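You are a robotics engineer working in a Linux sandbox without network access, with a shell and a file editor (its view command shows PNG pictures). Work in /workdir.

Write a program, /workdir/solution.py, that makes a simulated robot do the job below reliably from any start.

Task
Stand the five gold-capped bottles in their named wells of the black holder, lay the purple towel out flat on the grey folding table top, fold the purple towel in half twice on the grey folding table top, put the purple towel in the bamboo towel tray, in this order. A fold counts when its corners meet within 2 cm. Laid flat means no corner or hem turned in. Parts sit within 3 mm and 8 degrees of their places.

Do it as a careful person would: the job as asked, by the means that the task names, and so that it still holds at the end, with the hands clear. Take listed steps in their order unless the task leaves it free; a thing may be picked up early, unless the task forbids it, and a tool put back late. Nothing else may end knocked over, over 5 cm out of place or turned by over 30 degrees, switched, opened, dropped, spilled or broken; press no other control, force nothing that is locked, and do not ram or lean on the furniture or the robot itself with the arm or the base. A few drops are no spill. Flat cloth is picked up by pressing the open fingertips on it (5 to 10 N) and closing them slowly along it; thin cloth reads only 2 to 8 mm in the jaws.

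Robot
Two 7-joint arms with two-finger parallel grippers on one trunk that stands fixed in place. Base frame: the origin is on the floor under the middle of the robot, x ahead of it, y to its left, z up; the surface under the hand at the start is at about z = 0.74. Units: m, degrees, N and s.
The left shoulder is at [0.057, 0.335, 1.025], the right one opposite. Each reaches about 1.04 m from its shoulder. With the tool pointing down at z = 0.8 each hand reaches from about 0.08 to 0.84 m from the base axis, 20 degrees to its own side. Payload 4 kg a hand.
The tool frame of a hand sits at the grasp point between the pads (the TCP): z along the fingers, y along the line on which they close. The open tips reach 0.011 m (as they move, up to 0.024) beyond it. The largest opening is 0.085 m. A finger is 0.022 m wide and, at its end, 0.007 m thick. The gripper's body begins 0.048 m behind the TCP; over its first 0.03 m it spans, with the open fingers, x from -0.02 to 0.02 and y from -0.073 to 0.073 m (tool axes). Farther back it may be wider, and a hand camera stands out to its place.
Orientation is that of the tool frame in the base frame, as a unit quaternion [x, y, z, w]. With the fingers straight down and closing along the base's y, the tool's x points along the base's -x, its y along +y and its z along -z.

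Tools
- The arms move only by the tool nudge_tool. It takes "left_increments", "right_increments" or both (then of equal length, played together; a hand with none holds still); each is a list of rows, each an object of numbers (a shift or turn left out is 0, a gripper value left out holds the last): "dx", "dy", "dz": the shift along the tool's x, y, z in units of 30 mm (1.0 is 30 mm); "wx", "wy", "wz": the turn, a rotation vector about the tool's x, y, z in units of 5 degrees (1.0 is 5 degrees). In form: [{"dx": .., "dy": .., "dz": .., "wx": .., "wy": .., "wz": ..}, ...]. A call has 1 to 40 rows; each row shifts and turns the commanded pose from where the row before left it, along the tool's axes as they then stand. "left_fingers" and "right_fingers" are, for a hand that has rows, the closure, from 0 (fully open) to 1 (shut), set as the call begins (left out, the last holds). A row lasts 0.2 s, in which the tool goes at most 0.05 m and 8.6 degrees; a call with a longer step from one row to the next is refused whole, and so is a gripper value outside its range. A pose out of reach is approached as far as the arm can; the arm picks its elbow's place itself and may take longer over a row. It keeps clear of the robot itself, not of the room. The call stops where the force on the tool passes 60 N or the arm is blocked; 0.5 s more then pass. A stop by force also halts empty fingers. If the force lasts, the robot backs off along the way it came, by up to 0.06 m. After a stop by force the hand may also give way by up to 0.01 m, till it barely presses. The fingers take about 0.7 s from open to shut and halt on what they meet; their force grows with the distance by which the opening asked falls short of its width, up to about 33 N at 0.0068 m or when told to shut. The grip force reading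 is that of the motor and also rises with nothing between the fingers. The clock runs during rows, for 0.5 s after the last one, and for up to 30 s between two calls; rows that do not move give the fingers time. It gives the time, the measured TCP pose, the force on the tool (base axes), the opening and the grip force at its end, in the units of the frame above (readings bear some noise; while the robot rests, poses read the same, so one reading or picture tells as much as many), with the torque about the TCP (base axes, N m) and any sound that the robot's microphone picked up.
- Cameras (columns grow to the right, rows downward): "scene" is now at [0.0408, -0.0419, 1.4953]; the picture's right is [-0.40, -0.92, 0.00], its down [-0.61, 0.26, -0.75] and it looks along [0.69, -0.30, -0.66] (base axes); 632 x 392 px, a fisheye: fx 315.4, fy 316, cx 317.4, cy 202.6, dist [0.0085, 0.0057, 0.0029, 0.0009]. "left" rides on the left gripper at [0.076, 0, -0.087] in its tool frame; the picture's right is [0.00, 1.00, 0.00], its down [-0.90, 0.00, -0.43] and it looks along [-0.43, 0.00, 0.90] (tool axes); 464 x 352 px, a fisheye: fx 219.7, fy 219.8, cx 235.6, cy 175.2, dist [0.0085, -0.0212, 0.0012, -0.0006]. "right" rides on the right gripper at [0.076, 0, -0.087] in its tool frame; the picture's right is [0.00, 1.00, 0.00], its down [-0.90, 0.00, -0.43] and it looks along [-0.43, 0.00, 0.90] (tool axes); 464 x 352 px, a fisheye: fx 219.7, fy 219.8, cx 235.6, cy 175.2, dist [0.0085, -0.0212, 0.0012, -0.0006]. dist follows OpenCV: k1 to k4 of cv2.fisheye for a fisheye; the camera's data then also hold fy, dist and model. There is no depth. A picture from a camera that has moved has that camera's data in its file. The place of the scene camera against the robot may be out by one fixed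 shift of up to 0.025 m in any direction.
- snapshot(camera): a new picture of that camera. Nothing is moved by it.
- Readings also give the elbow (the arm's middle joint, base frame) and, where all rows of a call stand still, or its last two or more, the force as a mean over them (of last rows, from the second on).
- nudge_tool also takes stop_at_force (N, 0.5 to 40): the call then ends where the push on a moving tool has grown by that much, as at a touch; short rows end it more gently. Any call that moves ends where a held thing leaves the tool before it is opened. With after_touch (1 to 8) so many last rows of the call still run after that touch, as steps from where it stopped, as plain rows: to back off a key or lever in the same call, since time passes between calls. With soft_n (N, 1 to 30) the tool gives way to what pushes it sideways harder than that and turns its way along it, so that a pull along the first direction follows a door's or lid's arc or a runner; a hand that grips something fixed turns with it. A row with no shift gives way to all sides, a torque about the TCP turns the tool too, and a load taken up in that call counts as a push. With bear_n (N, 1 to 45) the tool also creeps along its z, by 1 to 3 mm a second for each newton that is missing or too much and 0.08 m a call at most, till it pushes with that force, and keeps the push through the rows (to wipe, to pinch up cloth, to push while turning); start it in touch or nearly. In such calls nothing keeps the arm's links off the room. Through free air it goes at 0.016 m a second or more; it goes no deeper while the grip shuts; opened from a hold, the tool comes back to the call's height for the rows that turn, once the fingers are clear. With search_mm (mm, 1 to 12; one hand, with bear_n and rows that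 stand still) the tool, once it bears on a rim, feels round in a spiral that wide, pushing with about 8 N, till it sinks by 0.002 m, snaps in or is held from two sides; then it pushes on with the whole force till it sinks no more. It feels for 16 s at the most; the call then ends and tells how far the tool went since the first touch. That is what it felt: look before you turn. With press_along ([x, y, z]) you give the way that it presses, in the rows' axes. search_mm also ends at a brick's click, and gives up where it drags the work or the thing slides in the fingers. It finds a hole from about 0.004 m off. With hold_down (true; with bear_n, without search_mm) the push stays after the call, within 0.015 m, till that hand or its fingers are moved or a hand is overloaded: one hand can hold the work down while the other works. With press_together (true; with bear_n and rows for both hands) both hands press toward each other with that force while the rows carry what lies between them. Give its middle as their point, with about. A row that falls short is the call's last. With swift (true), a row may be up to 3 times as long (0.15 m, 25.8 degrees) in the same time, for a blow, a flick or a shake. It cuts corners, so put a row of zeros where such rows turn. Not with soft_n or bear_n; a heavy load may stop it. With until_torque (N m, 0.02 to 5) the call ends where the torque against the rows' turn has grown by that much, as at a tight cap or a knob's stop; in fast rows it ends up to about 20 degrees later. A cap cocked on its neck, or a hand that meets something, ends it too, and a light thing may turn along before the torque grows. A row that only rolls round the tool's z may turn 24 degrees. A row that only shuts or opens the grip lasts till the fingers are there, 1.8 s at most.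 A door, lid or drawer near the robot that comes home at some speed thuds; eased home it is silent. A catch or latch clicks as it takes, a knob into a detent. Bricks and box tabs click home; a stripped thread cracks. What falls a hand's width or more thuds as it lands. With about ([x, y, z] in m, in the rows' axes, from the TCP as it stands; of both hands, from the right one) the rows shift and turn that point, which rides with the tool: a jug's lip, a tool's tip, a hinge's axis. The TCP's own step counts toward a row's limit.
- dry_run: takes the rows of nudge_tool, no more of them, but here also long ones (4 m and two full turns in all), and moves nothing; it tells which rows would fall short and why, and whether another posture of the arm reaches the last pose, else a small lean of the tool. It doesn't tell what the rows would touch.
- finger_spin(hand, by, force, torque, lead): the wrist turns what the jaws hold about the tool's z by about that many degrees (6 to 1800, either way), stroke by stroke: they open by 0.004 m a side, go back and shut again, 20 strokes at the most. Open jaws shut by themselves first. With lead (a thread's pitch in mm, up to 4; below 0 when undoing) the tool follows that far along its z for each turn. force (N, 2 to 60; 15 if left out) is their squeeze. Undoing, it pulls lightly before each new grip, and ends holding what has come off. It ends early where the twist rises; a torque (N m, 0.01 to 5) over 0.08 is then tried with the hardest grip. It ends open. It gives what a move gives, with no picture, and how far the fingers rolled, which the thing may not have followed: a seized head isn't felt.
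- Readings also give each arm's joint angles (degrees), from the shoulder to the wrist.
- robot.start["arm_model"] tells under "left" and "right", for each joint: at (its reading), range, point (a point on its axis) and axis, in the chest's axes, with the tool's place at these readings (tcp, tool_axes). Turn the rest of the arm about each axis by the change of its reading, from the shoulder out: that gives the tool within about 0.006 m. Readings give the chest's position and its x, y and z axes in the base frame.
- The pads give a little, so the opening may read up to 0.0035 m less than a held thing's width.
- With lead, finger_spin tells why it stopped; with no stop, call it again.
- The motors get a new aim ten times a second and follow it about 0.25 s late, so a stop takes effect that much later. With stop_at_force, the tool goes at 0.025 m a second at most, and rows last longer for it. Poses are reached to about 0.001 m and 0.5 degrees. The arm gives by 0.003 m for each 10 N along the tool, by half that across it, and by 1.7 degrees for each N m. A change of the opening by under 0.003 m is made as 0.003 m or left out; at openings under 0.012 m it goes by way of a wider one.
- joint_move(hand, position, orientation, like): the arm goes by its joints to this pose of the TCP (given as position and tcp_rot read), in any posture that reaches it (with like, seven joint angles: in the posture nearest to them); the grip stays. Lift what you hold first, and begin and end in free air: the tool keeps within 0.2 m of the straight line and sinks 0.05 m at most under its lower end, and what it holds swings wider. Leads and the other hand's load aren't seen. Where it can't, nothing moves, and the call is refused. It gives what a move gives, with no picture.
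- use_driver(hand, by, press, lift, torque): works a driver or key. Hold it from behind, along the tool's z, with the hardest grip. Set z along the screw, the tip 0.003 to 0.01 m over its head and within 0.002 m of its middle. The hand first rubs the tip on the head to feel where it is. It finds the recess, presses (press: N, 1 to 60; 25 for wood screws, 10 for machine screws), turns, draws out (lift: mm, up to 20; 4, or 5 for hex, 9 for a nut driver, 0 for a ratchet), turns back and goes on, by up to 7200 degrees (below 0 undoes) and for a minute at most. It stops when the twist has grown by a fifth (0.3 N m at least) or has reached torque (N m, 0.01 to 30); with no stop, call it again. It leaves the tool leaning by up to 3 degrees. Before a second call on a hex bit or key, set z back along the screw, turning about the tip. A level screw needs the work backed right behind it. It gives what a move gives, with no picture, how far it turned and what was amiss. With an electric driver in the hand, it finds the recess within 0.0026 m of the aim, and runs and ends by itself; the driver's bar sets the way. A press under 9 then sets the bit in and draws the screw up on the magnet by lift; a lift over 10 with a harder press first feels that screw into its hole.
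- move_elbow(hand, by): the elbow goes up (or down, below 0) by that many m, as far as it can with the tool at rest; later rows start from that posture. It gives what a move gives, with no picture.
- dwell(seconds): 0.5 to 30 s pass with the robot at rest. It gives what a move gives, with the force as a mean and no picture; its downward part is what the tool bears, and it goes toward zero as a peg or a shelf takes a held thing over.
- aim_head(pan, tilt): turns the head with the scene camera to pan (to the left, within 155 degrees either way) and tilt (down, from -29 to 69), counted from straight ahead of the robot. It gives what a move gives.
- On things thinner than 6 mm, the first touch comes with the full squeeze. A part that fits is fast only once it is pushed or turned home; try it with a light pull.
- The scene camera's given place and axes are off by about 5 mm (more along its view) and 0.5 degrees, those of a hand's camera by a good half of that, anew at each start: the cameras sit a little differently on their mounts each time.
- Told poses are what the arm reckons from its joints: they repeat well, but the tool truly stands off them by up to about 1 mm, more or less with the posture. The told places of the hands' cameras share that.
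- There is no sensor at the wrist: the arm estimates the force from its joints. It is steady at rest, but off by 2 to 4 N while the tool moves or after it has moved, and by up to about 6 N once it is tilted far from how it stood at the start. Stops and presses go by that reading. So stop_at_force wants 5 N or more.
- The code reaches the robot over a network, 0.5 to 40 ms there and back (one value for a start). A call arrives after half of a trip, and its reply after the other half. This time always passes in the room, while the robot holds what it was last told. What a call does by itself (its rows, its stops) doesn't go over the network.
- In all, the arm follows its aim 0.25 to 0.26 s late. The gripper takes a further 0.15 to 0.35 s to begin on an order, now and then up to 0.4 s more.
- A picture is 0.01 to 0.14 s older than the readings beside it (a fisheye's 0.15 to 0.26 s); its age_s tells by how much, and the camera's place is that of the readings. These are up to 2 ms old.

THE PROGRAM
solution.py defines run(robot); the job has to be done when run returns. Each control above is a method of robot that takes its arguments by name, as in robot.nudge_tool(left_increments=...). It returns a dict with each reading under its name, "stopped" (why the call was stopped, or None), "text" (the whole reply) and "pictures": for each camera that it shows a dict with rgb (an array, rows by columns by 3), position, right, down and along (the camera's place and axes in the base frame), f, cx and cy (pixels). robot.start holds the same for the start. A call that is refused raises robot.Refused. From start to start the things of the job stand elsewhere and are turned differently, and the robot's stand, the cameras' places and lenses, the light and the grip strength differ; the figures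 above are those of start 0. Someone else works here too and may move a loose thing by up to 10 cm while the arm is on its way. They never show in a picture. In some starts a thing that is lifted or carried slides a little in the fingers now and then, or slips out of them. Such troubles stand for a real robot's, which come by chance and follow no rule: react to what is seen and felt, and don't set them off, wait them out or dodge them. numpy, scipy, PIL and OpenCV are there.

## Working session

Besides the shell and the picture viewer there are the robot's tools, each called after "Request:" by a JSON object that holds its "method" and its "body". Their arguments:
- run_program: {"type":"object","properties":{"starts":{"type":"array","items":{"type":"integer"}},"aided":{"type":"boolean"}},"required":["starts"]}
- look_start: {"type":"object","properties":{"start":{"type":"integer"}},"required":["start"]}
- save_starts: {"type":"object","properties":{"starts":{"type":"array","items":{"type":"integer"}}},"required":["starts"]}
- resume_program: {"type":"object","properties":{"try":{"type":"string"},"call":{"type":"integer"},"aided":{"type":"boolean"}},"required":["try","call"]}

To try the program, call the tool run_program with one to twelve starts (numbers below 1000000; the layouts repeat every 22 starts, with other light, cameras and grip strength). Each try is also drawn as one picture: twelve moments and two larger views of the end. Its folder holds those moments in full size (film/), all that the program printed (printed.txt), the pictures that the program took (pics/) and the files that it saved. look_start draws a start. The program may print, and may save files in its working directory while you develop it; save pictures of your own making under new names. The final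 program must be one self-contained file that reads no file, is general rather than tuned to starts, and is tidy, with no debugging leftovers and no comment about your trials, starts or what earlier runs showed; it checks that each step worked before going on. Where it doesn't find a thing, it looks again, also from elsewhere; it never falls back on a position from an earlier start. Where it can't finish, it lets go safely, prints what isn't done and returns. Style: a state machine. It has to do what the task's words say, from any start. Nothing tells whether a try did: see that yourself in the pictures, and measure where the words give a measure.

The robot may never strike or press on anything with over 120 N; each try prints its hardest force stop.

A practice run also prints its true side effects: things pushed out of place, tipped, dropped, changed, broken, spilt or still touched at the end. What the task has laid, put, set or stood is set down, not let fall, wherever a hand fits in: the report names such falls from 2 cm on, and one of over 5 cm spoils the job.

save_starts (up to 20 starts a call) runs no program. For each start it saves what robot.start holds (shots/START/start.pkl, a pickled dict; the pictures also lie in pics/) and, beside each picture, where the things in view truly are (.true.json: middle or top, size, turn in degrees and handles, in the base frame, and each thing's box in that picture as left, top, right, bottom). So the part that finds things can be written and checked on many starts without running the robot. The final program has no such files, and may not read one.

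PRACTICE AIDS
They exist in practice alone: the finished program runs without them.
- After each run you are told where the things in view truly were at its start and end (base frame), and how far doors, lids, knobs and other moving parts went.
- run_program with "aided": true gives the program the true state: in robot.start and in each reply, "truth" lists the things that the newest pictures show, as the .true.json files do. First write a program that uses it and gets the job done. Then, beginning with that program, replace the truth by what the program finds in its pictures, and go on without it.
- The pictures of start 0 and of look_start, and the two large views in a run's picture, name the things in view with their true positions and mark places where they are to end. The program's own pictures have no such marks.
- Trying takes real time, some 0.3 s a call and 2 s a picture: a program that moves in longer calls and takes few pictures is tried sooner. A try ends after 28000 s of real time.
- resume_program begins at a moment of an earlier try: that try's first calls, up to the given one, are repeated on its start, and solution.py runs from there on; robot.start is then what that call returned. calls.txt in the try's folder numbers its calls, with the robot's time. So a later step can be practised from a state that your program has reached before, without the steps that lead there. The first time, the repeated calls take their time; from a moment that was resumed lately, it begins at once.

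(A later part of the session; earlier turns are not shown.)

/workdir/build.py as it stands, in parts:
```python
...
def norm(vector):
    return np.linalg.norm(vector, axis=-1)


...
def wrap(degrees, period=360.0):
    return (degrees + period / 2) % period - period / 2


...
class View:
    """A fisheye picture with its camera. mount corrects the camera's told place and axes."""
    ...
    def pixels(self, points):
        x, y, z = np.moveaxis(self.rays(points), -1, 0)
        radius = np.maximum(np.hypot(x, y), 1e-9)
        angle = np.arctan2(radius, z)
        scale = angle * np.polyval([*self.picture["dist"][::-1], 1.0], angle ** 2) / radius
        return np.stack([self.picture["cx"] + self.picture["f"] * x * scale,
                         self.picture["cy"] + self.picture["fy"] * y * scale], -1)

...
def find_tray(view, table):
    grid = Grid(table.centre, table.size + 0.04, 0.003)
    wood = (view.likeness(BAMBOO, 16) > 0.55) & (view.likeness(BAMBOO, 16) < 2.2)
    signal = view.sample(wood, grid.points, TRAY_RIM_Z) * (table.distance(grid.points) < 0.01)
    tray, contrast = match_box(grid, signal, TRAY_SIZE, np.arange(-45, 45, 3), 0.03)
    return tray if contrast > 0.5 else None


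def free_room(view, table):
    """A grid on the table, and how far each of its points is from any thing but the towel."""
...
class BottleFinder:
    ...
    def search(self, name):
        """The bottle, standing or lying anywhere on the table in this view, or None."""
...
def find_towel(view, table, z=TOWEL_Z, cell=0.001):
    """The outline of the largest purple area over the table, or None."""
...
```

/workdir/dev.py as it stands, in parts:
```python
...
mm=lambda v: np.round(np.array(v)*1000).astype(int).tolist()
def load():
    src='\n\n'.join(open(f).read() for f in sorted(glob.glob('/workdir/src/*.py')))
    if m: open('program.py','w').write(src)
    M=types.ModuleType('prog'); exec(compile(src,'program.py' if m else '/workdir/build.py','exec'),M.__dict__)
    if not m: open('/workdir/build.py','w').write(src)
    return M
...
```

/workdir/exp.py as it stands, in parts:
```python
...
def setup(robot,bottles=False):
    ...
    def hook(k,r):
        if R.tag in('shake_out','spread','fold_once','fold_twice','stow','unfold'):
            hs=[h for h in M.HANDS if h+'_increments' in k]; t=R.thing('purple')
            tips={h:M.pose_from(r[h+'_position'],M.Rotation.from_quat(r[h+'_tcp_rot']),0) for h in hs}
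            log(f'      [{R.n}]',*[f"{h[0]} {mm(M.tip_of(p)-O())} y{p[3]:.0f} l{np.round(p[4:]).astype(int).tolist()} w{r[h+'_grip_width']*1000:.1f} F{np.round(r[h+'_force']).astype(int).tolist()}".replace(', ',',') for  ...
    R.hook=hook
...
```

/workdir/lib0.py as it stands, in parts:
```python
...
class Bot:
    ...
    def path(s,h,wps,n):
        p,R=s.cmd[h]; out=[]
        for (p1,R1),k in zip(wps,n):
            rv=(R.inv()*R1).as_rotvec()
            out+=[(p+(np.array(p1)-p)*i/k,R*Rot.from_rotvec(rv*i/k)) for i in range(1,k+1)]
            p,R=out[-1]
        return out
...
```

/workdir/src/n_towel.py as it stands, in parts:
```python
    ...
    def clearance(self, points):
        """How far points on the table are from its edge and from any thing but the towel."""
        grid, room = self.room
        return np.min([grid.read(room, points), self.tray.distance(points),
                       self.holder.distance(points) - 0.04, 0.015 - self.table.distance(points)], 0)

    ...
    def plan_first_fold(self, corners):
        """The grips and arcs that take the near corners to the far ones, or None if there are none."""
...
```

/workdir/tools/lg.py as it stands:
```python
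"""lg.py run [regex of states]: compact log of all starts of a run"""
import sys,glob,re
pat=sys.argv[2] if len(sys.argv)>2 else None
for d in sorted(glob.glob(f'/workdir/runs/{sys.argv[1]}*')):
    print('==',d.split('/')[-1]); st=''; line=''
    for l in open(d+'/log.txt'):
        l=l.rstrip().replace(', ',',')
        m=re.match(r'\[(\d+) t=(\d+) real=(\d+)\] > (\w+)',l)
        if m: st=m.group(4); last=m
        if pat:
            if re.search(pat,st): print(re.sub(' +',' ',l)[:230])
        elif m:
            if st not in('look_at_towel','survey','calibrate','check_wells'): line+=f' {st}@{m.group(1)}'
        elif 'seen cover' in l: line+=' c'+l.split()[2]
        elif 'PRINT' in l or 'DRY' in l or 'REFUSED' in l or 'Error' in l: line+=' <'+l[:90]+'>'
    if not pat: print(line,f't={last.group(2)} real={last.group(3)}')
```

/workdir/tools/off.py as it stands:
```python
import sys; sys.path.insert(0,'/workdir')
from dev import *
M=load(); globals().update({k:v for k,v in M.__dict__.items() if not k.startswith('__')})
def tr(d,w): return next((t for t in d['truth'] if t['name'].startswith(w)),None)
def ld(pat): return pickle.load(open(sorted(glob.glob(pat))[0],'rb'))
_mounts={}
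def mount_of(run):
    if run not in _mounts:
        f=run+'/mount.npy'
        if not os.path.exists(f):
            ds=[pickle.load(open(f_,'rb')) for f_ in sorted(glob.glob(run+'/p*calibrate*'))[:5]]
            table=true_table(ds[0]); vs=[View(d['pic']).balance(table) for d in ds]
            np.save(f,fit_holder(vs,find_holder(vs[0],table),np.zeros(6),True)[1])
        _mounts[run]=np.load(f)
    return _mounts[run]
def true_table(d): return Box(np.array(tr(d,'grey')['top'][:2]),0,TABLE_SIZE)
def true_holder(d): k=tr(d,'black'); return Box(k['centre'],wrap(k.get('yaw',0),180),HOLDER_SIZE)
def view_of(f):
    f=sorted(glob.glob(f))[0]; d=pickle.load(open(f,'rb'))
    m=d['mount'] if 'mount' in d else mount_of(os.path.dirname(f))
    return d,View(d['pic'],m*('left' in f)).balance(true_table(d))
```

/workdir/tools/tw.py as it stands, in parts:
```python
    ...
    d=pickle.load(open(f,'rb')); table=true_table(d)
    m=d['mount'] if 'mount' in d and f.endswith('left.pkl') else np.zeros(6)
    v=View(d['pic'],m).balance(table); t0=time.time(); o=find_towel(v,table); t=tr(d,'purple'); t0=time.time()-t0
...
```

```bash
cd /workdir; python tools/lg.py 027; grep -h -B3 'out of reach' runs/027_start224/log.txt | cut -c1-330 | head -12; grep -h -B3 'out of reach' runs/027_start228/log.txt | cut -c1-330 | head -4;  python tools/tw.py v/a.jpg 0.27 0.0024 7 $(for s in 220 221 228 231 241; do ls runs/027_start$s/p*look_at_towel*.pkl | head -7; done)
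```

```text
== 027_start220
 find_work_spot@13 c0.306 shake_out@17 c0.584 spread@34 c0.627 spread@54 c0.972 spread@72 c1.0 spread@90 c0.989 fold_once@107 check_first_fold@118 c0.509 fold_twice@121 check_second_fold@133 c0.263 stow@136 finish@144 <PRINT Not done: bottles in their wells; towel in the tray> t=336 real=932
== 027_start221
 find_work_spot@13 c0.282 shake_out@17 c0.622 spread@35 c0.862 spread@53 c0.897 spread@71 c0.966 spread@89 c0.994 fold_once@106 check_first_fold@117 c0.507 fold_twice@120 check_second_fold@132 c0.263 stow@135 finish@143 <PRINT Not done: bottles in their wells; towel in the tray> t=359 real=1070
== 027_start222
 find_work_spot@13 c0.305 shake_out@17 c0.48 spread@34 c0.641 spread@54 c1.002 fold_once@71 check_first_fold@82 c0.503 fold_twice@85 check_second_fold@97 c0.261 stow@100 finish@108 <PRINT Not done: bottles in their wells; towel in the tray> t=266 real=716
== 027_start224
 find_work_spot@13 c0.296 shake_out@17 <PRINT shake_out: a pose was out of reach> recover@27 c0.193 shake_out@38 <PRINT shake_out: a pose was out of reach> recover@48 c0.204 shake_out@57 <PRINT shake_out: a pose was out of reach> recover@67 c0.242 shake_out@76 <PRINT shake_out: a pose was out of reach> recover@86 c0.242 shake_out@95 <PRINT shake_out: a pose was out of reach> recover@105 c0.267 shake_out@114 <PRINT shake_out: a pose was out of reach> recover@125 c0.257 shake_out@134 c0.372 spread@153 finish@167 <PRINT Not done: bottles in their wells; towel laid flat; first fold; second fold; towel in> t=430 real=1274
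== 027_start228
 find_work_spot@13 c0.313 shake_out@17 <PRINT shake_out: a pose was out of reach> recover@27 c0.209 shake_out@38 c0.453 spread@55 c0.457 spread@73 c0.708 spread@92 c0.718 spread@110 c1.003 fold_once@127 check_first_fold@138 c0.499 fold_twice@141 check_second_fold@153 c0.276 stow@156 finish@164 <PRINT Not done: bottles in their wells; towel in the tray> t=410 real=1249
== 027_start231
 find_work_spot@13 c0.277 shake_out@17 c0.531 shake_out@33 c0.596 spread@51 c0.902 spread@69 c0.99 spread@87 c0.994 fold_once@104 check_first_fold@115 c0.504 fold_twice@118 check_second_fold@130 c0.286 c0.299 shake_out@135 c0.352 spread@154 finish@168 <PRINT Not done: bottles in their wells; second fold; towel in the tray> t=437 real=1207
== 027_start239
 find_work_spot@13 c0.301 shake_out@17 c0.514 spread@35 c1.007 fold_once@52 check_first_fold@63 c0.488 fold_twice@66 check_second_fold@78 c0.267 stow@81 finish@89 <PRINT Not done: bottles in their wells; towel in the tray> t=228 real=617
== 027_start241
 find_work_spot@13 c0.293 shake_out@17 c0.43 shake_out@33 <[50] DRY {'left hand would fall short': 'row 3 (row 3: the arm would meet the other arm; s> c0.57 spread@51 c0.511 spread@71 c0.936 spread@89 c0.971 spread@107 c0.963 spread@125 c0.982 spread@143 finish@157 <PRINT Not done: bottles in their wells; towel laid flat; first fold; second fold; towel in> t=404 real=1135
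      [25] r [253,176,6] y-163 l[8,7] w4.4 F[-1,-1,8] [[347,312,5],[246,242,3],[268,179,17],[101,266,4]]
      [26] r [251,175,12] y-163 l[7,7] w4.4 F[-1,-1,0] [[347,312,5],[246,242,3],[267,178,23],[101,266,3]]
      [27] r [13,-269,465] y-11 l[12,-7] w4.4 F[1,0,0] [[43,-266,65],[52,-216,231],[0,-265,469],[30,-314,197]]
[27] STOP None ['right hand out of reach, approached as far as the arm can: row 38 (row 38: joint 6, 7 at its end (1 is at the shoulder); short by 0.01 m and 3.0 degrees)']
PRINT shake_out: a pose was out of reach
--
      [46] r [95,-32,6] y-148 l[-2,3] w6.4 F[-1,0,7] [[40,-3,2],[62,55,28],[-11,-25,26],[46,-50,3]]
      [47] r [94,-32,13] y-148 l[-2,4] w6.0 F[-1,1,1] [[39,-3,2],[60,55,27],[-12,-25,27],[46,-50,4]]
      [48] r [4,-278,465] y-12 l[12,-7] w6.0 F[0,1,-1] [[-45,-270,172],[24,-277,94],[46,-259,286],[55,-282,460]]
[48] STOP None ['right hand out of reach, approached as far as the arm can: row 34 (row 34: joint 6, 7 at its end (1 is at the shoulder); short by 0.008 m and 4.0 degrees)']
PRINT shake_out: a pose was out of reach
--
      [25] r [260,285,20] y-127 l[8,17] w8.4 F[1,0,8] [[316,356,4],[231,276,1],[284,186,3],[64,285,3]]
      [26] r [258,283,26] y-127 l[8,17] w7.7 F[2,-1,2] [[316,355,3],[230,276,2],[284,186,3],[64,285,3]]
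      [27] r [13,-261,463] y-5 l[9,-5] w6.8 F[0,1,-2] [[55,-236,259],[46,-219,419],[62,-296,242],[16,-236,147]]
[27] STOP None ['right hand out of reach, approached as far as the arm can: row 33 (row 33: joint 6, 7 at its end (1 is at the shoulder); short by 0.024 m and 5.0 degrees)']
time 0.13753724098205566
```

View /workdir/v/a.jpg

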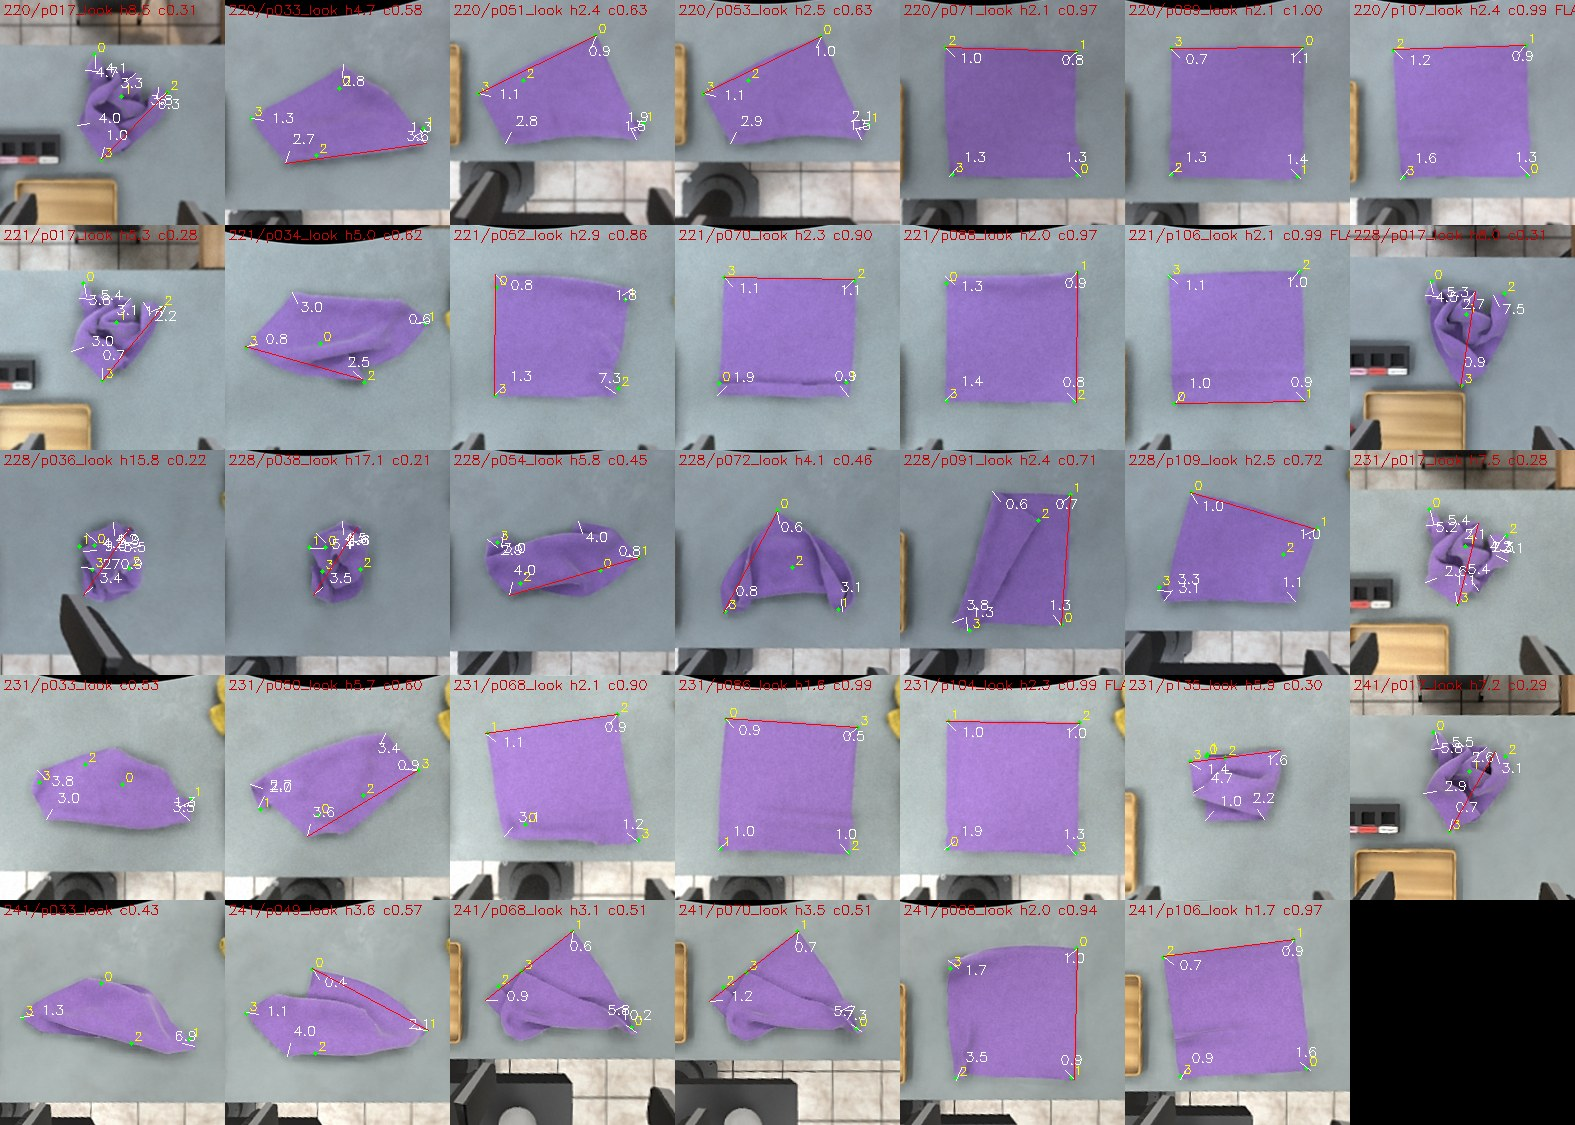

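```bash
cd /workdir; cat > tools/fs.py <<'E'
"""fs.py run: corner positions through the folds, ordered A(far-left) B(near-left) C(near-right) D(far-right)"""
import sys,glob,re,numpy as np,itertools
def corners(l):
    m=re.search(r'(\[\[[-\d, \[\]]+\]\])\s*(top|$)',l); return np.array(eval(m.group(1))) if m else None
for d in sorted(glob.glob(f'/workdir/runs/{sys.argv[1]}*')):
    st=''; order=None; prev=None; rows=[]
    for l in open(d+'/log.txt'):
        l=l.rstrip(); m=re.match(r'\[(\d+) t=.*\] > (\w+)',l)
        if m:
            st=m.group(2); k=0
            if st=='fold_once':
                c=prev[:,:2]-prev[:,:2].mean(0); order=[int(np.argmax(c@w)) for w in((1,1),(-1,1),(-1,-1),(1,-1))]
                print('==',d.split('/')[-1],m.group(1),order,'flat',str(prev[order].tolist()).replace(' ',''))
            continue
        if 'seen cover' in l:
            if order and st.startswith('check'): print('     ',' '.join(l.replace(', ',',').split()[:7]))
            continue
        c=corners(l) if '[[' in l else None
        if c is None: continue
        prev=c
        if order and (st.startswith('check') or (st in('fold_once','fold_twice','stow') and len(sys.argv)>2 and re.search(sys.argv[2],st))):
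            P=c[order]; s=str(P.tolist()).replace(' ','')
            if st=='check_first_fold': print('   f1',s,'B-A',(P[1]-P[0])[:2],'C-D',(P[2]-P[3])[:2])
            elif st.startswith('check'): print('   f2' if 'second' in st else '   tr',s,'rel',str((P-P[0])[1:,:2].tolist()).replace(' ',''),'worst',round(max(np.hypot(*(a-b)[:2]) for a,b in itertools.combinations(P,2))))
            else: print('       ',l.split('[[')[0].strip(),s)
E
python tools/fs.py 027; python tools/fs.py 027_start222 fold;  python tools/fs.py 027_start231 fold_twice; python tools/tw.py v/a.jpg 0.2 0.0013 6 $(ls runs/027_start*/p*check_first*.pkl) $(ls runs/027_start*/p*check_second*.pkl)
```

```text
== 027_start220 107 [2, 3, 0, 1] flat [[146,176,3],[-159,154,20],[-154,-144,13],[157,-140,3]]
   f1 [[146,176,3],[132,186,7],[158,-122,9],[157,-140,3]] B-A [-14  10] C-D [ 1 18]
      seen cover 0.509 box [75,17] [161,336] 2.9
   f2 [[146,176,3],[132,186,8],[145,190,13],[138,188,28]] rel [[-14,10],[-1,14],[-8,12]] worst 17
      seen cover 0.263 box [74,110] [167,170] 1.9
== 027_start221 106 [3, 0, 1, 2] flat [[140,171,9],[-165,158,8],[-157,-150,13],[152,-142,3]]
   f1 [[140,172,8],[135,180,10],[155,-128,15],[152,-142,3]] B-A [-5  8] C-D [ 3 14]
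      seen cover 0.507 box [70,13] [161,331] 2.9
   f2 [[141,171,6],[137,179,8],[134,194,5],[132,184,23]] rel [[-4,8],[-7,23],[-9,13]] worst 24
      seen cover 0.263 box [69,108] [163,174] 3.8
== 027_start222 71 [0, 3, 2, 1] flat [[156,163,3],[-158,158,3],[-152,-151,3],[159,-153,4]]
   f1 [[155,163,3],[147,162,23],[158,-138,9],[159,-153,4]] B-A [-8 -1] C-D [-1 15]
      seen cover 0.503 box [81,5] [160,328] 0.9
   f2 [[157,162,3],[152,167,12],[147,187,9],[142,177,20]] rel [[-5,5],[-10,25],[-15,15]] worst 27
      seen cover 0.261 box [78,99] [163,172] 3.8
== 027_start228 127 [3, 0, 1, 2] flat [[158,145,3],[-152,148,13],[-157,-155,18],[155,-174,7]]
   f1 [[156,144,3],[152,148,19],[154,-160,9],[154,-176,5]] B-A [-4  4] C-D [ 0 16]
      seen cover 0.499 box [79,-10] [158,326] -1.2
   f2 [[159,138,3],[158,142,8],[164,170,10],[159,158,16]] rel [[-1,4],[5,32],[0,20]] worst 32
      seen cover 0.276 box [86,83] [164,174] 0.9
== 027_start231 104 [1, 0, 3, 2] flat [[161,143,3],[-145,146,6],[-157,-162,3],[157,-173,3]]
   f1 [[160,143,3],[154,147,10],[155,-160,21],[159,-173,3]] B-A [-6  4] C-D [-4 13]
      seen cover 0.504 box [82,-11] [160,328] -0.2
   f2 [[161,139,3],[155,142,8],[144,179,3],[153,96,24]] rel [[-6,3],[-17,40],[-8,-43]] worst 83
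      seen cover 0.286 box [83,68] [161,213] 4.1
== 027_start239 52 [0, 3, 2, 1] flat [[160,162,3],[-152,157,3],[-148,-154,3],[160,-156,3]]
   f1 [[158,161,3],[152,165,22],[164,-133,16],[156,-157,3]] B-A [-6  4] C-D [ 8 24]
      seen cover 0.488 box [85,6] [157,329] 2.3
   f2 [[158,157,3],[155,166,13],[152,187,7],[76,77,24]] rel [[-3,9],[-6,30],[-82,-80]] worst 134
      seen cover 0.267 box [82,99] [159,178] 1.9
== 027_start222 71 [0, 3, 2, 1] flat [[156,163,3],[-158,158,3],[-152,-151,3],[159,-153,4]]
        [72] l [-153,147,52] y46 l[-3,-9] w42.3 F[0,1,-2] r [-143,-141,50] y-44 l[2,3] w42.8 F[-1,1,0] [[156,163,3],[-158,158,3],[-152,-151,3],[159,-153,4]]
        [73] l [-152,147,9] y46 l[-3,-9] w42.3 F[1,0,-3] r [-143,-144,8] y-44 l[3,3] w42.8 F[-1,0,0] [[156,163,3],[-158,158,3],[-152,-151,3],[159,-153,4]]
        [74] l [-152,145,2] y46 l[-3,-9] w42.8 F[-1,3,6] r [-142,-143,0] y-44 l[3,3] w42.8 F[-2,0,3] [[156,163,3],[-158,157,4],[-152,-151,4],[159,-153,4]]
        [75] l [-147,138,2] y46 l[-3,-9] w43.2 F[-5,2,6] r [-136,-137,0] y-44 l[3,3] w43.2 F[-2,-2,5] [[156,163,3],[-152,151,5],[-146,-146,7],[159,-153,4]]
        [76] l [-144,136,3] y46 l[-3,-10] w21.6 F[0,1,6] r [-134,-136,2] y-44 l[3,3] w19.2 F[0,2,7] [[156,163,3],[-146,145,4],[-139,-140,7],[159,-153,4]]
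        [77] l [-139,131,3] y46 l[-3,-9] w22.0 F[-4,6,7] r [-129,-130,2] y-44 l[3,3] w19.6 F[-3,0,7] [[156,163,3],[-141,140,4],[-134,-135,6],[159,-153,4]]
        [78] l [-137,129,4] y46 l[-3,-10] w5.2 F[0,0,7] r [-128,-130,3] y-44 l[3,3] w3.6 F[-3,0,7] [[156,163,3],[-135,134,5],[-131,-127,13],[159,-153,4]]
        [79] l [-139,131,9] y46 l[-3,-10] w5.2 F[-1,0,-2] r [-129,-129,13] y-44 l[3,3] w3.2 F[-2,1,0] [[156,163,3],[-137,136,10],[-132,-127,23],[159,-153,4]]
        [80] l [123,144,19] y136 l[6,-6] w4.8 F[-2,1,-1] r [124,-122,21] y-134 l[0,0] w3.2 F[-2,2,2] [[155,163,3],[120,146,20],[128,-117,31],[159,-153,4]]
        [81] l [123,144,19] y136 l[6,-6] w40.0 F[-2,1,-2] r [124,-122,21] y-134 l[0,0] w40.0 F[-2,2,2] [[155,163,3],[134,150,36],[140,-128,34],[159,-153,4]]
        [82] l [153,160,59] y135 l[8,-7] w40.0 F[-1,1,-1] r [154,-137,61] y-134 l[0,0] w40.0 F[-3,2,1] [[155,163,3],[147,162,23],[158,-138,9],[159,-153,4]]
   f1 [[155,163,3],[147,162,23],[158,-138,9],[159,-153,4]] B-A [-8 -1] C-D [-1 15]
      seen cover 0.503 box [81,5] [160,328] 0.9
        [86] l [-167,688,253] y140 l[0,0] w85.3 F[-1,0,0] [[155,163,3],[147,162,23],[158,-138,9],[159,-153,4]]
        [87] r [86,-143,54] y-179 l[0,10] w32.0 F[-2,1,2] [[155,163,3],[147,162,23],[158,-138,9],[159,-153,4]]
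        [88] r [83,-142,10] y-179 l[0,10] w32.0 F[-1,1,1] [[155,163,3],[147,162,23],[158,-138,9],[159,-153,4]]
        [89] r [84,-142,3] y-179 l[0,10] w32.0 F[-5,1,9] [[155,163,3],[147,162,23],[158,-138,9],[159,-153,4]]
        [90] r [84,-138,3] y-179 l[0,10] w32.4 F[-4,0,6] [[155,163,3],[147,162,23],[159,-136,9],[159,-151,4]]
        [91] r [85,-136,4] y-179 l[0,10] w17.6 F[0,1,7] [[155,163,3],[147,162,23],[160,-136,9],[158,-152,4]]
        [92] r [85,-132,4] y-179 l[0,10] w17.2 F[0,-1,8] [[155,163,3],[147,162,23],[157,-136,9],[155,-152,4]]
        [93] r [85,-128,6] y-179 l[0,10] w6.0 F[0,3,8] [[155,163,3],[147,162,23],[151,-137,10],[144,-152,5]]
        [94] r [83,-130,14] y-179 l[0,10] w4.4 F[-1,2,-2] [[156,163,3],[147,161,23],[151,-140,13],[141,-153,5]]
        [95] r [80,137,35] y-179 l[0,0] w4.4 F[0,1,1] [[157,162,3],[149,162,22],[142,171,46],[136,128,48]]
        [96] r [80,137,35] y-179 l[0,0] w25.2 F[0,2,1] [[157,162,3],[151,164,18],[146,178,39],[138,137,50]]
        [97] r [79,187,50] y-179 l[0,0] w25.2 F[-2,0,0] [[157,162,3],[152,167,12],[147,187,9],[142,177,20]]
   f2 [[157,162,3],[152,167,12],[147,187,9],[142,177,20]] rel [[-5,5],[-10,25],[-15,15]] worst 27
      seen cover 0.261 box [78,99] [163,172] 3.8
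== 027_start231 104 [1, 0, 3, 2] flat [[161,143,3],[-145,146,6],[-157,-162,3],[157,-173,3]]
   f1 [[160,143,3],[154,147,10],[155,-160,21],[159,-173,3]] B-A [-6  4] C-D [-4 13]
      seen cover 0.504 box [82,-11] [160,328] -0.2
        [119] l [-218,682,256] y140 l[0,0] w85.3 F[0,0,0] [[160,143,3],[154,147,10],[155,-160,21],[159,-173,3]]
        [120] r [83,-161,52] y180 l[0,10] w32.0 F[1,-1,0] [[160,143,3],[154,147,10],[155,-160,21],[159,-173,3]]
        [121] r [81,-159,9] y180 l[0,10] w32.0 F[2,0,0] [[160,143,3],[154,147,10],[155,-160,21],[159,-173,3]]
        [122] r [82,-158,2] y180 l[0,10] w32.5 F[-1,0,8] [[160,143,3],[154,147,10],[155,-160,21],[159,-173,3]]
        [123] r [82,-155,2] y180 l[0,10] w32.8 F[-1,-4,8] [[160,143,3],[154,147,10],[156,-159,21],[159,-172,3]]
        [124] r [83,-152,3] y-180 l[1,10] w16.1 F[0,0,8] [[160,141,3],[154,145,9],[153,-162,23],[143,-173,3]]
        [125] r [83,-148,3] y-180 l[1,10] w16.4 F[-1,-2,7] [[160,141,3],[154,145,9],[152,-161,25],[143,-172,4]]
        [126] r [83,-145,4] y180 l[0,10] w5.7 F[-1,0,8] [[160,141,3],[154,145,9],[139,-118,38],[140,-160,23]]
        [127] r [81,-146,11] y180 l[0,10] w3.6 F[1,0,1] [[161,139,3],[155,142,9],[149,-151,39],[142,-172,12]]
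        [128] r [83,119,35] y180 l[0,0] w3.1 F[1,0,0] [[161,139,3],[155,142,9],[144,150,48],[159,79,24]]
        [129] r [83,119,35] y180 l[0,0] w25.2 F[1,1,0] [[161,139,3],[155,142,9],[145,159,37],[159,79,24]]
        [130] r [83,169,51] y180 l[1,0] w25.2 F[0,1,0] [[161,139,3],[155,142,8],[139,173,5],[156,92,24]]
   f2 [[161,139,3],[155,142,8],[144,179,3],[153,96,24]] rel [[-6,3],[-17,40],[-8,-43]] worst 83
      seen cover 0.286 box [83,68] [161,213] 4.1
time 0.1581573486328125
```

View /workdir/v/a.jpg

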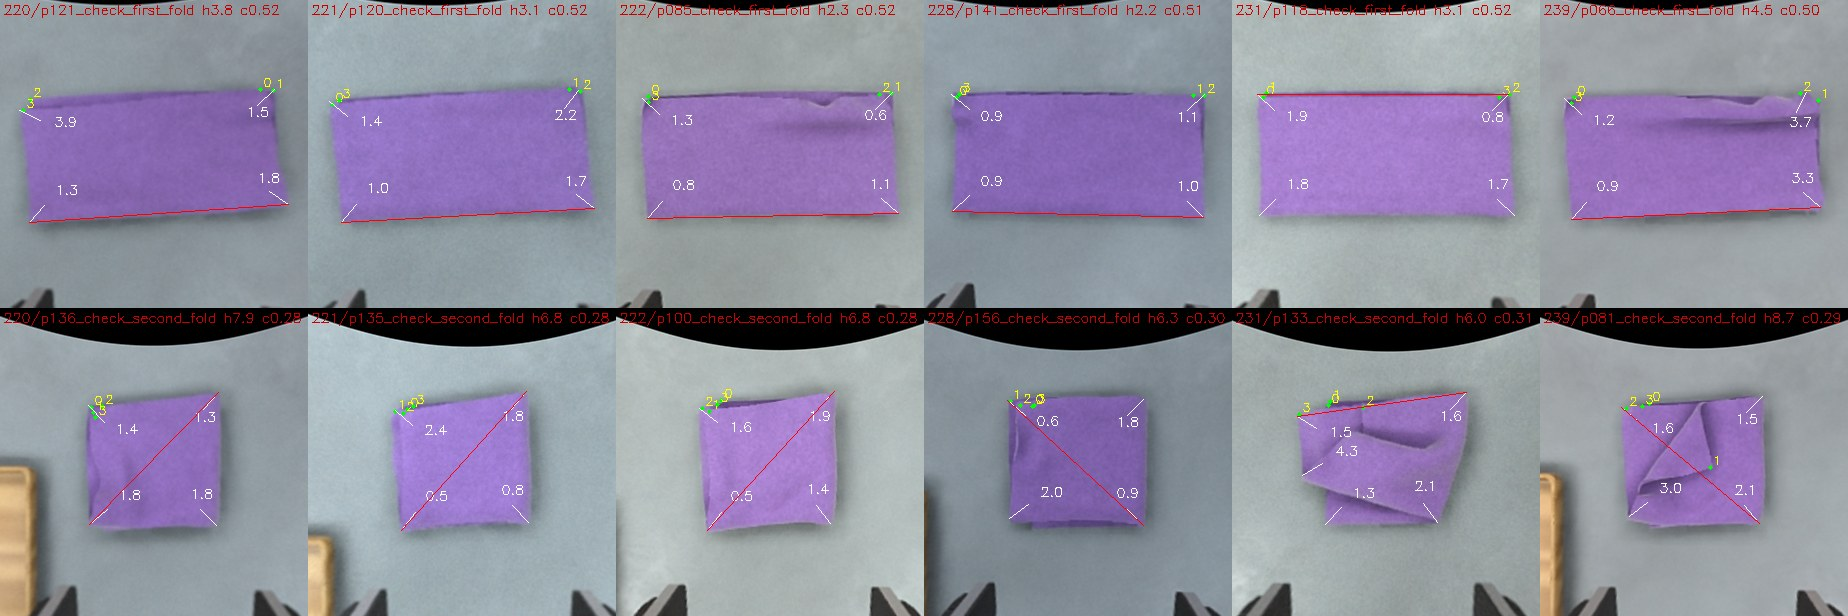

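```bash
cd /workdir; cat > tools/cu.py <<'E'
"""cu.py out half_px zoom cols files: crops round the true corners' mean"""
from off import *
out,h,zoom,cols=sys.argv[1],int(sys.argv[2]),int(sys.argv[3]),int(sys.argv[4]); ims=[]
for f in sys.argv[5:]:
    d=pickle.load(open(f,'rb')); v=View(d['pic'],d.get('mount',np.zeros(6))*f.endswith('left.pkl')); T=np.array(tr(d,'purple')['own_corners'])
    P=v.pixels(T); c=np.round(np.median(P,0)).astype(int)
    im=cv2.copyMakeBorder(v.image[...,::-1].copy(),300,300,300,300,0)[c[1]+300-h:c[1]+300+h,c[0]+300-h:c[0]+300+h]
    im=cv2.resize(im,None,fx=zoom,fy=zoom,interpolation=cv2.INTER_CUBIC)
    for p in P: cv2.circle(im,tuple(((p-c+h+.5)*zoom).astype(int).tolist()),2,(0,255,0),-1)
    cv2.putText(im,f.split('start')[-1][:9],(3,14),0,0.45,(0,0,200),1); ims.append(im)
while len(ims)%cols: ims.append(ims[0]*0)
cv2.imwrite(out,np.vstack([np.hstack(ims[k:k+cols]) for k in range(0,len(ims),cols)]),[cv2.IMWRITE_JPEG_QUALITY,88])
E
python tools/cu.py v/a.jpg 60 3 4 $(for s in 220 221 222 228; do ls runs/027_start$s/p*stow*.pkl; done)
```

```text
(no output)
```

View /workdir/v/a.jpg

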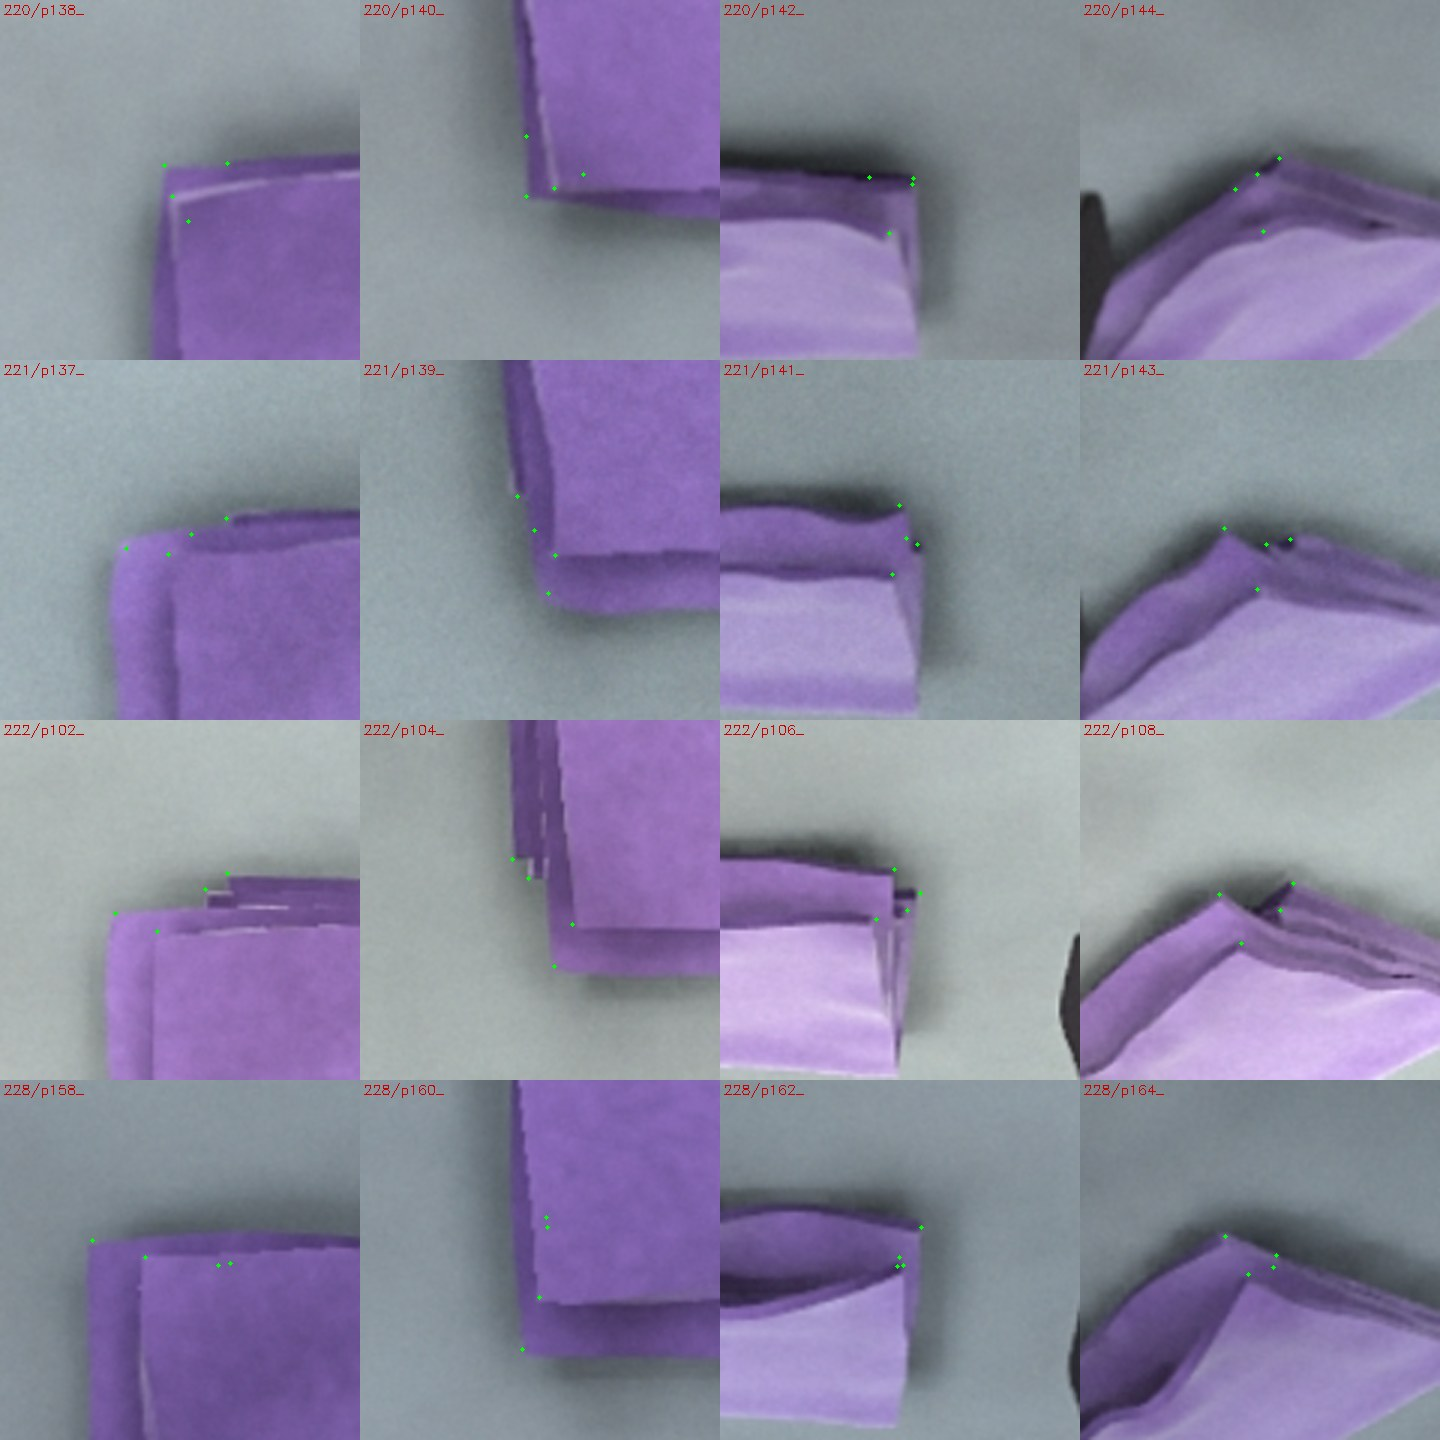

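```bash
cd /workdir; python - <<'E'
import sys; sys.path.insert(0,'/workdir/tools')
from off import *
for f in sorted(glob.glob('/workdir/runs/027*/p*look_at_towel*')):
    d,v=view_of(f); table=true_table(d); o=find_towel(v,table); t=tr(d,'purple')
    if o and o.cover>.96 :
        P=np.array([c.point for c in o.corners]); T=np.array(t['own_corners'])
        J=Job.__new__(Job); J.table=table; J.towel=o; J.room=free_room(v,table); J.tray=find_tray(v,table); J.holder=true_holder(d)
        print(f[-38:-22],round(o.cover,3),t['lies_open'],[round(float(c.doubt),1) for c in o.corners],mm(norm(P-np.roll(P,1,0))),'true',mm(norm((T-np.roll(T,1,0))[:,:2])),mm(T[:,2]-.74),round(wrap(o.box.yaw,90),1),'tray',mm(J.tray.centre-tr(d,'bamboo')['centre'][:2]),'clear',mm(J.clearance(P)),len(P)==4 and bool(J.plan_first_fold(P)))
E
python tools/lg.py 027_start241 spread | tail -18 | cut -c1-200
```

```text
7_start220/p071_ 0.972 0.98 [1.3, 0.8, 1.0, 1.3] [314, 299, 316, 309] true [299, 297, 315, 305] [15, 3, 3, 19] 1.0 tray [-1, -4] clear [70, 124, 95, 69] True
7_start220/p089_ 1.0 0.99 [1.4, 1.1, 0.7, 1.3] [315, 314, 319, 305] true [316, 309, 303, 302] [3, 17, 16, 3] -1.1 tray [-1, -4] clear [74, 106, 99, 79] True
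7_start220/p107_ 0.989 0.99 [1.3, 0.9, 1.2, 1.6] [309, 313, 318, 310] true [297, 311, 317, 306] [13, 3, 3, 20] 2.3 tray [-1, -4] clear [69, 110, 79, 61] True
7_start221/p088_ 0.966 0.96 [0.8, 0.9, 1.3, 1.4] [313, 313, 317, 299] true [280, 316, 310, 307] [3, 3, 9, 3] -0.5 tray [2, -4] clear [165, 129, 162, 97] True
7_start221/p106_ 0.994 0.99 [0.9, 1.0, 1.1, 1.0] [314, 313, 316, 308] true [305, 308, 309, 313] [8, 13, 3, 9] 1.4 tray [2, -4] clear [160, 140, 163, 81] True
7_start222/p071_ 1.002 1.0 [0.9, 0.8, 0.5, 1.2] [315, 313, 317, 314] true [314, 316, 311, 309] [3, 4, 3, 3] 0.7 tray [-1, -7] clear [120, 91, 95, 114] True
7_start228/p127_ 1.003 1.0 [0.9, 0.9, 0.8, 1.0] [312, 319, 321, 313] true [310, 303, 313, 319] [13, 18, 7, 3] -1.9 tray [2, -1] clear [74, 105, 96, 83] True
7_start231/p086_ 0.99 0.99 [1.0, 0.5, 0.9, 1.0] [314, 305, 318, 316] true [315, 311, 307, 300] [9, 12, 13, 12] -3.0 tray [-1, -4] clear [68, 67, 79, 77] True
7_start231/p104_ 0.994 0.99 [1.3, 1.0, 1.0, 1.9] [313, 317, 319, 307] true [308, 306, 316, 314] [6, 3, 3, 3] -1.1 tray [2, -4] clear [63, 78, 90, 76] True
7_start239/p052_ 1.007 0.99 [1.1, 0.9, 0.2, 1.2] [317, 311, 318, 314] true [313, 318, 309, 311] [3, 3, 3, 3] 0.5 tray [2, -4] clear [73, 99, 93, 70] True
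7_start241/p106_ 0.972 0.97 [1.6, 0.9, 0.7, 0.9] [314, 316, 317, 298] true [305, 312, 316, 290] [15, 3, 6, 18] 6.6 tray [-1, -4] clear [67, 111, 48, 44] True
7_start241/p124_ 0.963 0.97 [1.3, 0.9, 0.8, 3.9] [305, 318, 318, 294] true [318, 312, 297, 292] [3, 17, 16, 3] -1.0 tray [2, -4] clear [64, 120, 106, 77] True
7_start241/p142_ 0.982 0.99 [1.1, 1.3, 1.0, 2.1] [310, 309, 317, 303] true [300, 307, 315, 294] [14, 3, 3, 23] 0.9 tray [-1, -4] clear [71, 117, 84, 73] True
 [137] l [-126,131,8] y46 l[0,0] w6.9 F[0,-4,1] r [-125,-134,8] y-45 l[0,0] w3.7 F[0,4,4] [[-126,-133,12],[155,-147,3],[150,168,3],[-118,138,10]]
 [138] l [-127,132,7] y46 l[0,0] w40.0 F[0,0,0] r [-125,-134,8] y-45 l[0,0] w39.6 F[-1,0,2] [[-146,-138,24],[155,-147,3],[150,168,3],[-136,142,30]]
 [139] l [-127,132,88] y46 l[1,-1] w39.6 F[0,1,0] r [-127,-135,89] y-45 l[0,0] w39.6 F[-2,1,0] [[-151,-149,14],[155,-147,3],[150,168,3],[-144,151,23]]
[143 t=363 real=1009] > spread
 [144] l [144,147,54] y136 l[13,-17] w52.4 F[0,-1,2] r [141,-135,50] y-135 l[-3,3] w51.5 F[-1,1,1] [[-151,-149,14],[155,-147,3],[150,168,3],[-144,151,23]]
 [145] l [143,147,10] y136 l[12,-17] w52.0 F[1,0,0] r [141,-135,6] y-135 l[-3,3] w51.5 F[-2,0,3] [[-151,-149,14],[155,-147,3],[150,168,3],[-144,151,23]]
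 [146] l [146,143,3] y136 l[13,-17] w52.9 F[-2,3,6] r [141,-135,-1] y-135 l[-3,3] w51.5 F[-1,0,2] [[-151,-149,14],[155,-147,3],[152,165,3],[-144,151,23]]
 [147] l [141,136,3] y136 l[13,-17] w53.1 F[2,3,7] r [133,-128,-2] y-135 l[-3,3] w52.0 F[-2,-2,3] [[-151,-149,14],[147,-140,3],[149,157,3],[-144,151,23]]
 [148] l [139,133,5] y136 l[13,-18] w26.0 F[1,1,7] r [132,-126,1] y-135 l[-3,3] w23.9 F[0,0,6] [[-151,-149,14],[138,-132,3],[140,146,3],[-145,151,22]]
 [149] l [133,127,5] y136 l[13,-18] w26.5 F[2,3,7] r [124,-119,1] y-135 l[-3,3] w23.9 F[1,-1,6] [[-151,-149,14],[132,-125,3],[134,140,3],[-145,151,22]]
 [150] l [128,123,6] y136 l[12,-18] w4.4 F[-1,0,7] r [123,-118,2] y-134 l[-3,3] w6.4 F[-1,1,7] [[-151,-149,14],[125,-118,4],[124,129,3],[-146,152,22]]
 [151] l [129,126,9] y136 l[12,-17] w3.9 F[1,0,1] r [124,-119,11] y-135 l[-3,3] w6.0 F[-1,0,-1] [[-151,-149,13],[126,-119,13],[124,132,6],[-146,152,21]]
 [152] l [169,116,345] y45 l[27,-34] w3.2 F[1,0,0] r [170,-115,347] y-45 l[2,-1] w6.0 F[-4,0,2] [[159,-172,81],[167,-112,349],[176,122,345],[132,112,60]]
 [153] l [168,134,347] y45 l[25,-31] w3.7 F[1,-6,1] r [170,-135,345] y-45 l[3,-1] w6.4 F[-2,5,0] [[158,-172,77],[168,-131,347],[174,140,347],[140,122,60]]
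 [154] l [170,135,346] y45 l[26,-31] w3.7 F[0,-5,1] r [171,-135,346] y-45 l[3,-1] w6.4 F[-1,6,1] [[156,-173,79],[168,-131,348],[176,140,346],[142,120,59]]
 [155] l [-123,134,12] y46 l[1,0] w3.9 F[1,-4,4] r [-130,-137,11] y-45 l[0,0] w6.0 F[-2,4,2] [[152,-173,3],[-132,-133,13],[-112,133,8],[160,143,3]]
 [156] l [-123,132,14] y46 l[0,-1] w40.5 F[1,0,1] r [-130,-139,12] y-45 l[-1,-1] w40.0 F[-2,3,1] [[151,-173,3],[-146,-139,30],[-144,135,31],[158,144,3]]
 [157] l [-124,135,86] y46 l[0,0] w40.5 F[1,0,0] r [-130,-139,92] y-45 l[0,0] w40.0 F[-1,-2,0] [[151,-173,3],[-158,-156,17],[-150,142,25],[158,144,3]]
```

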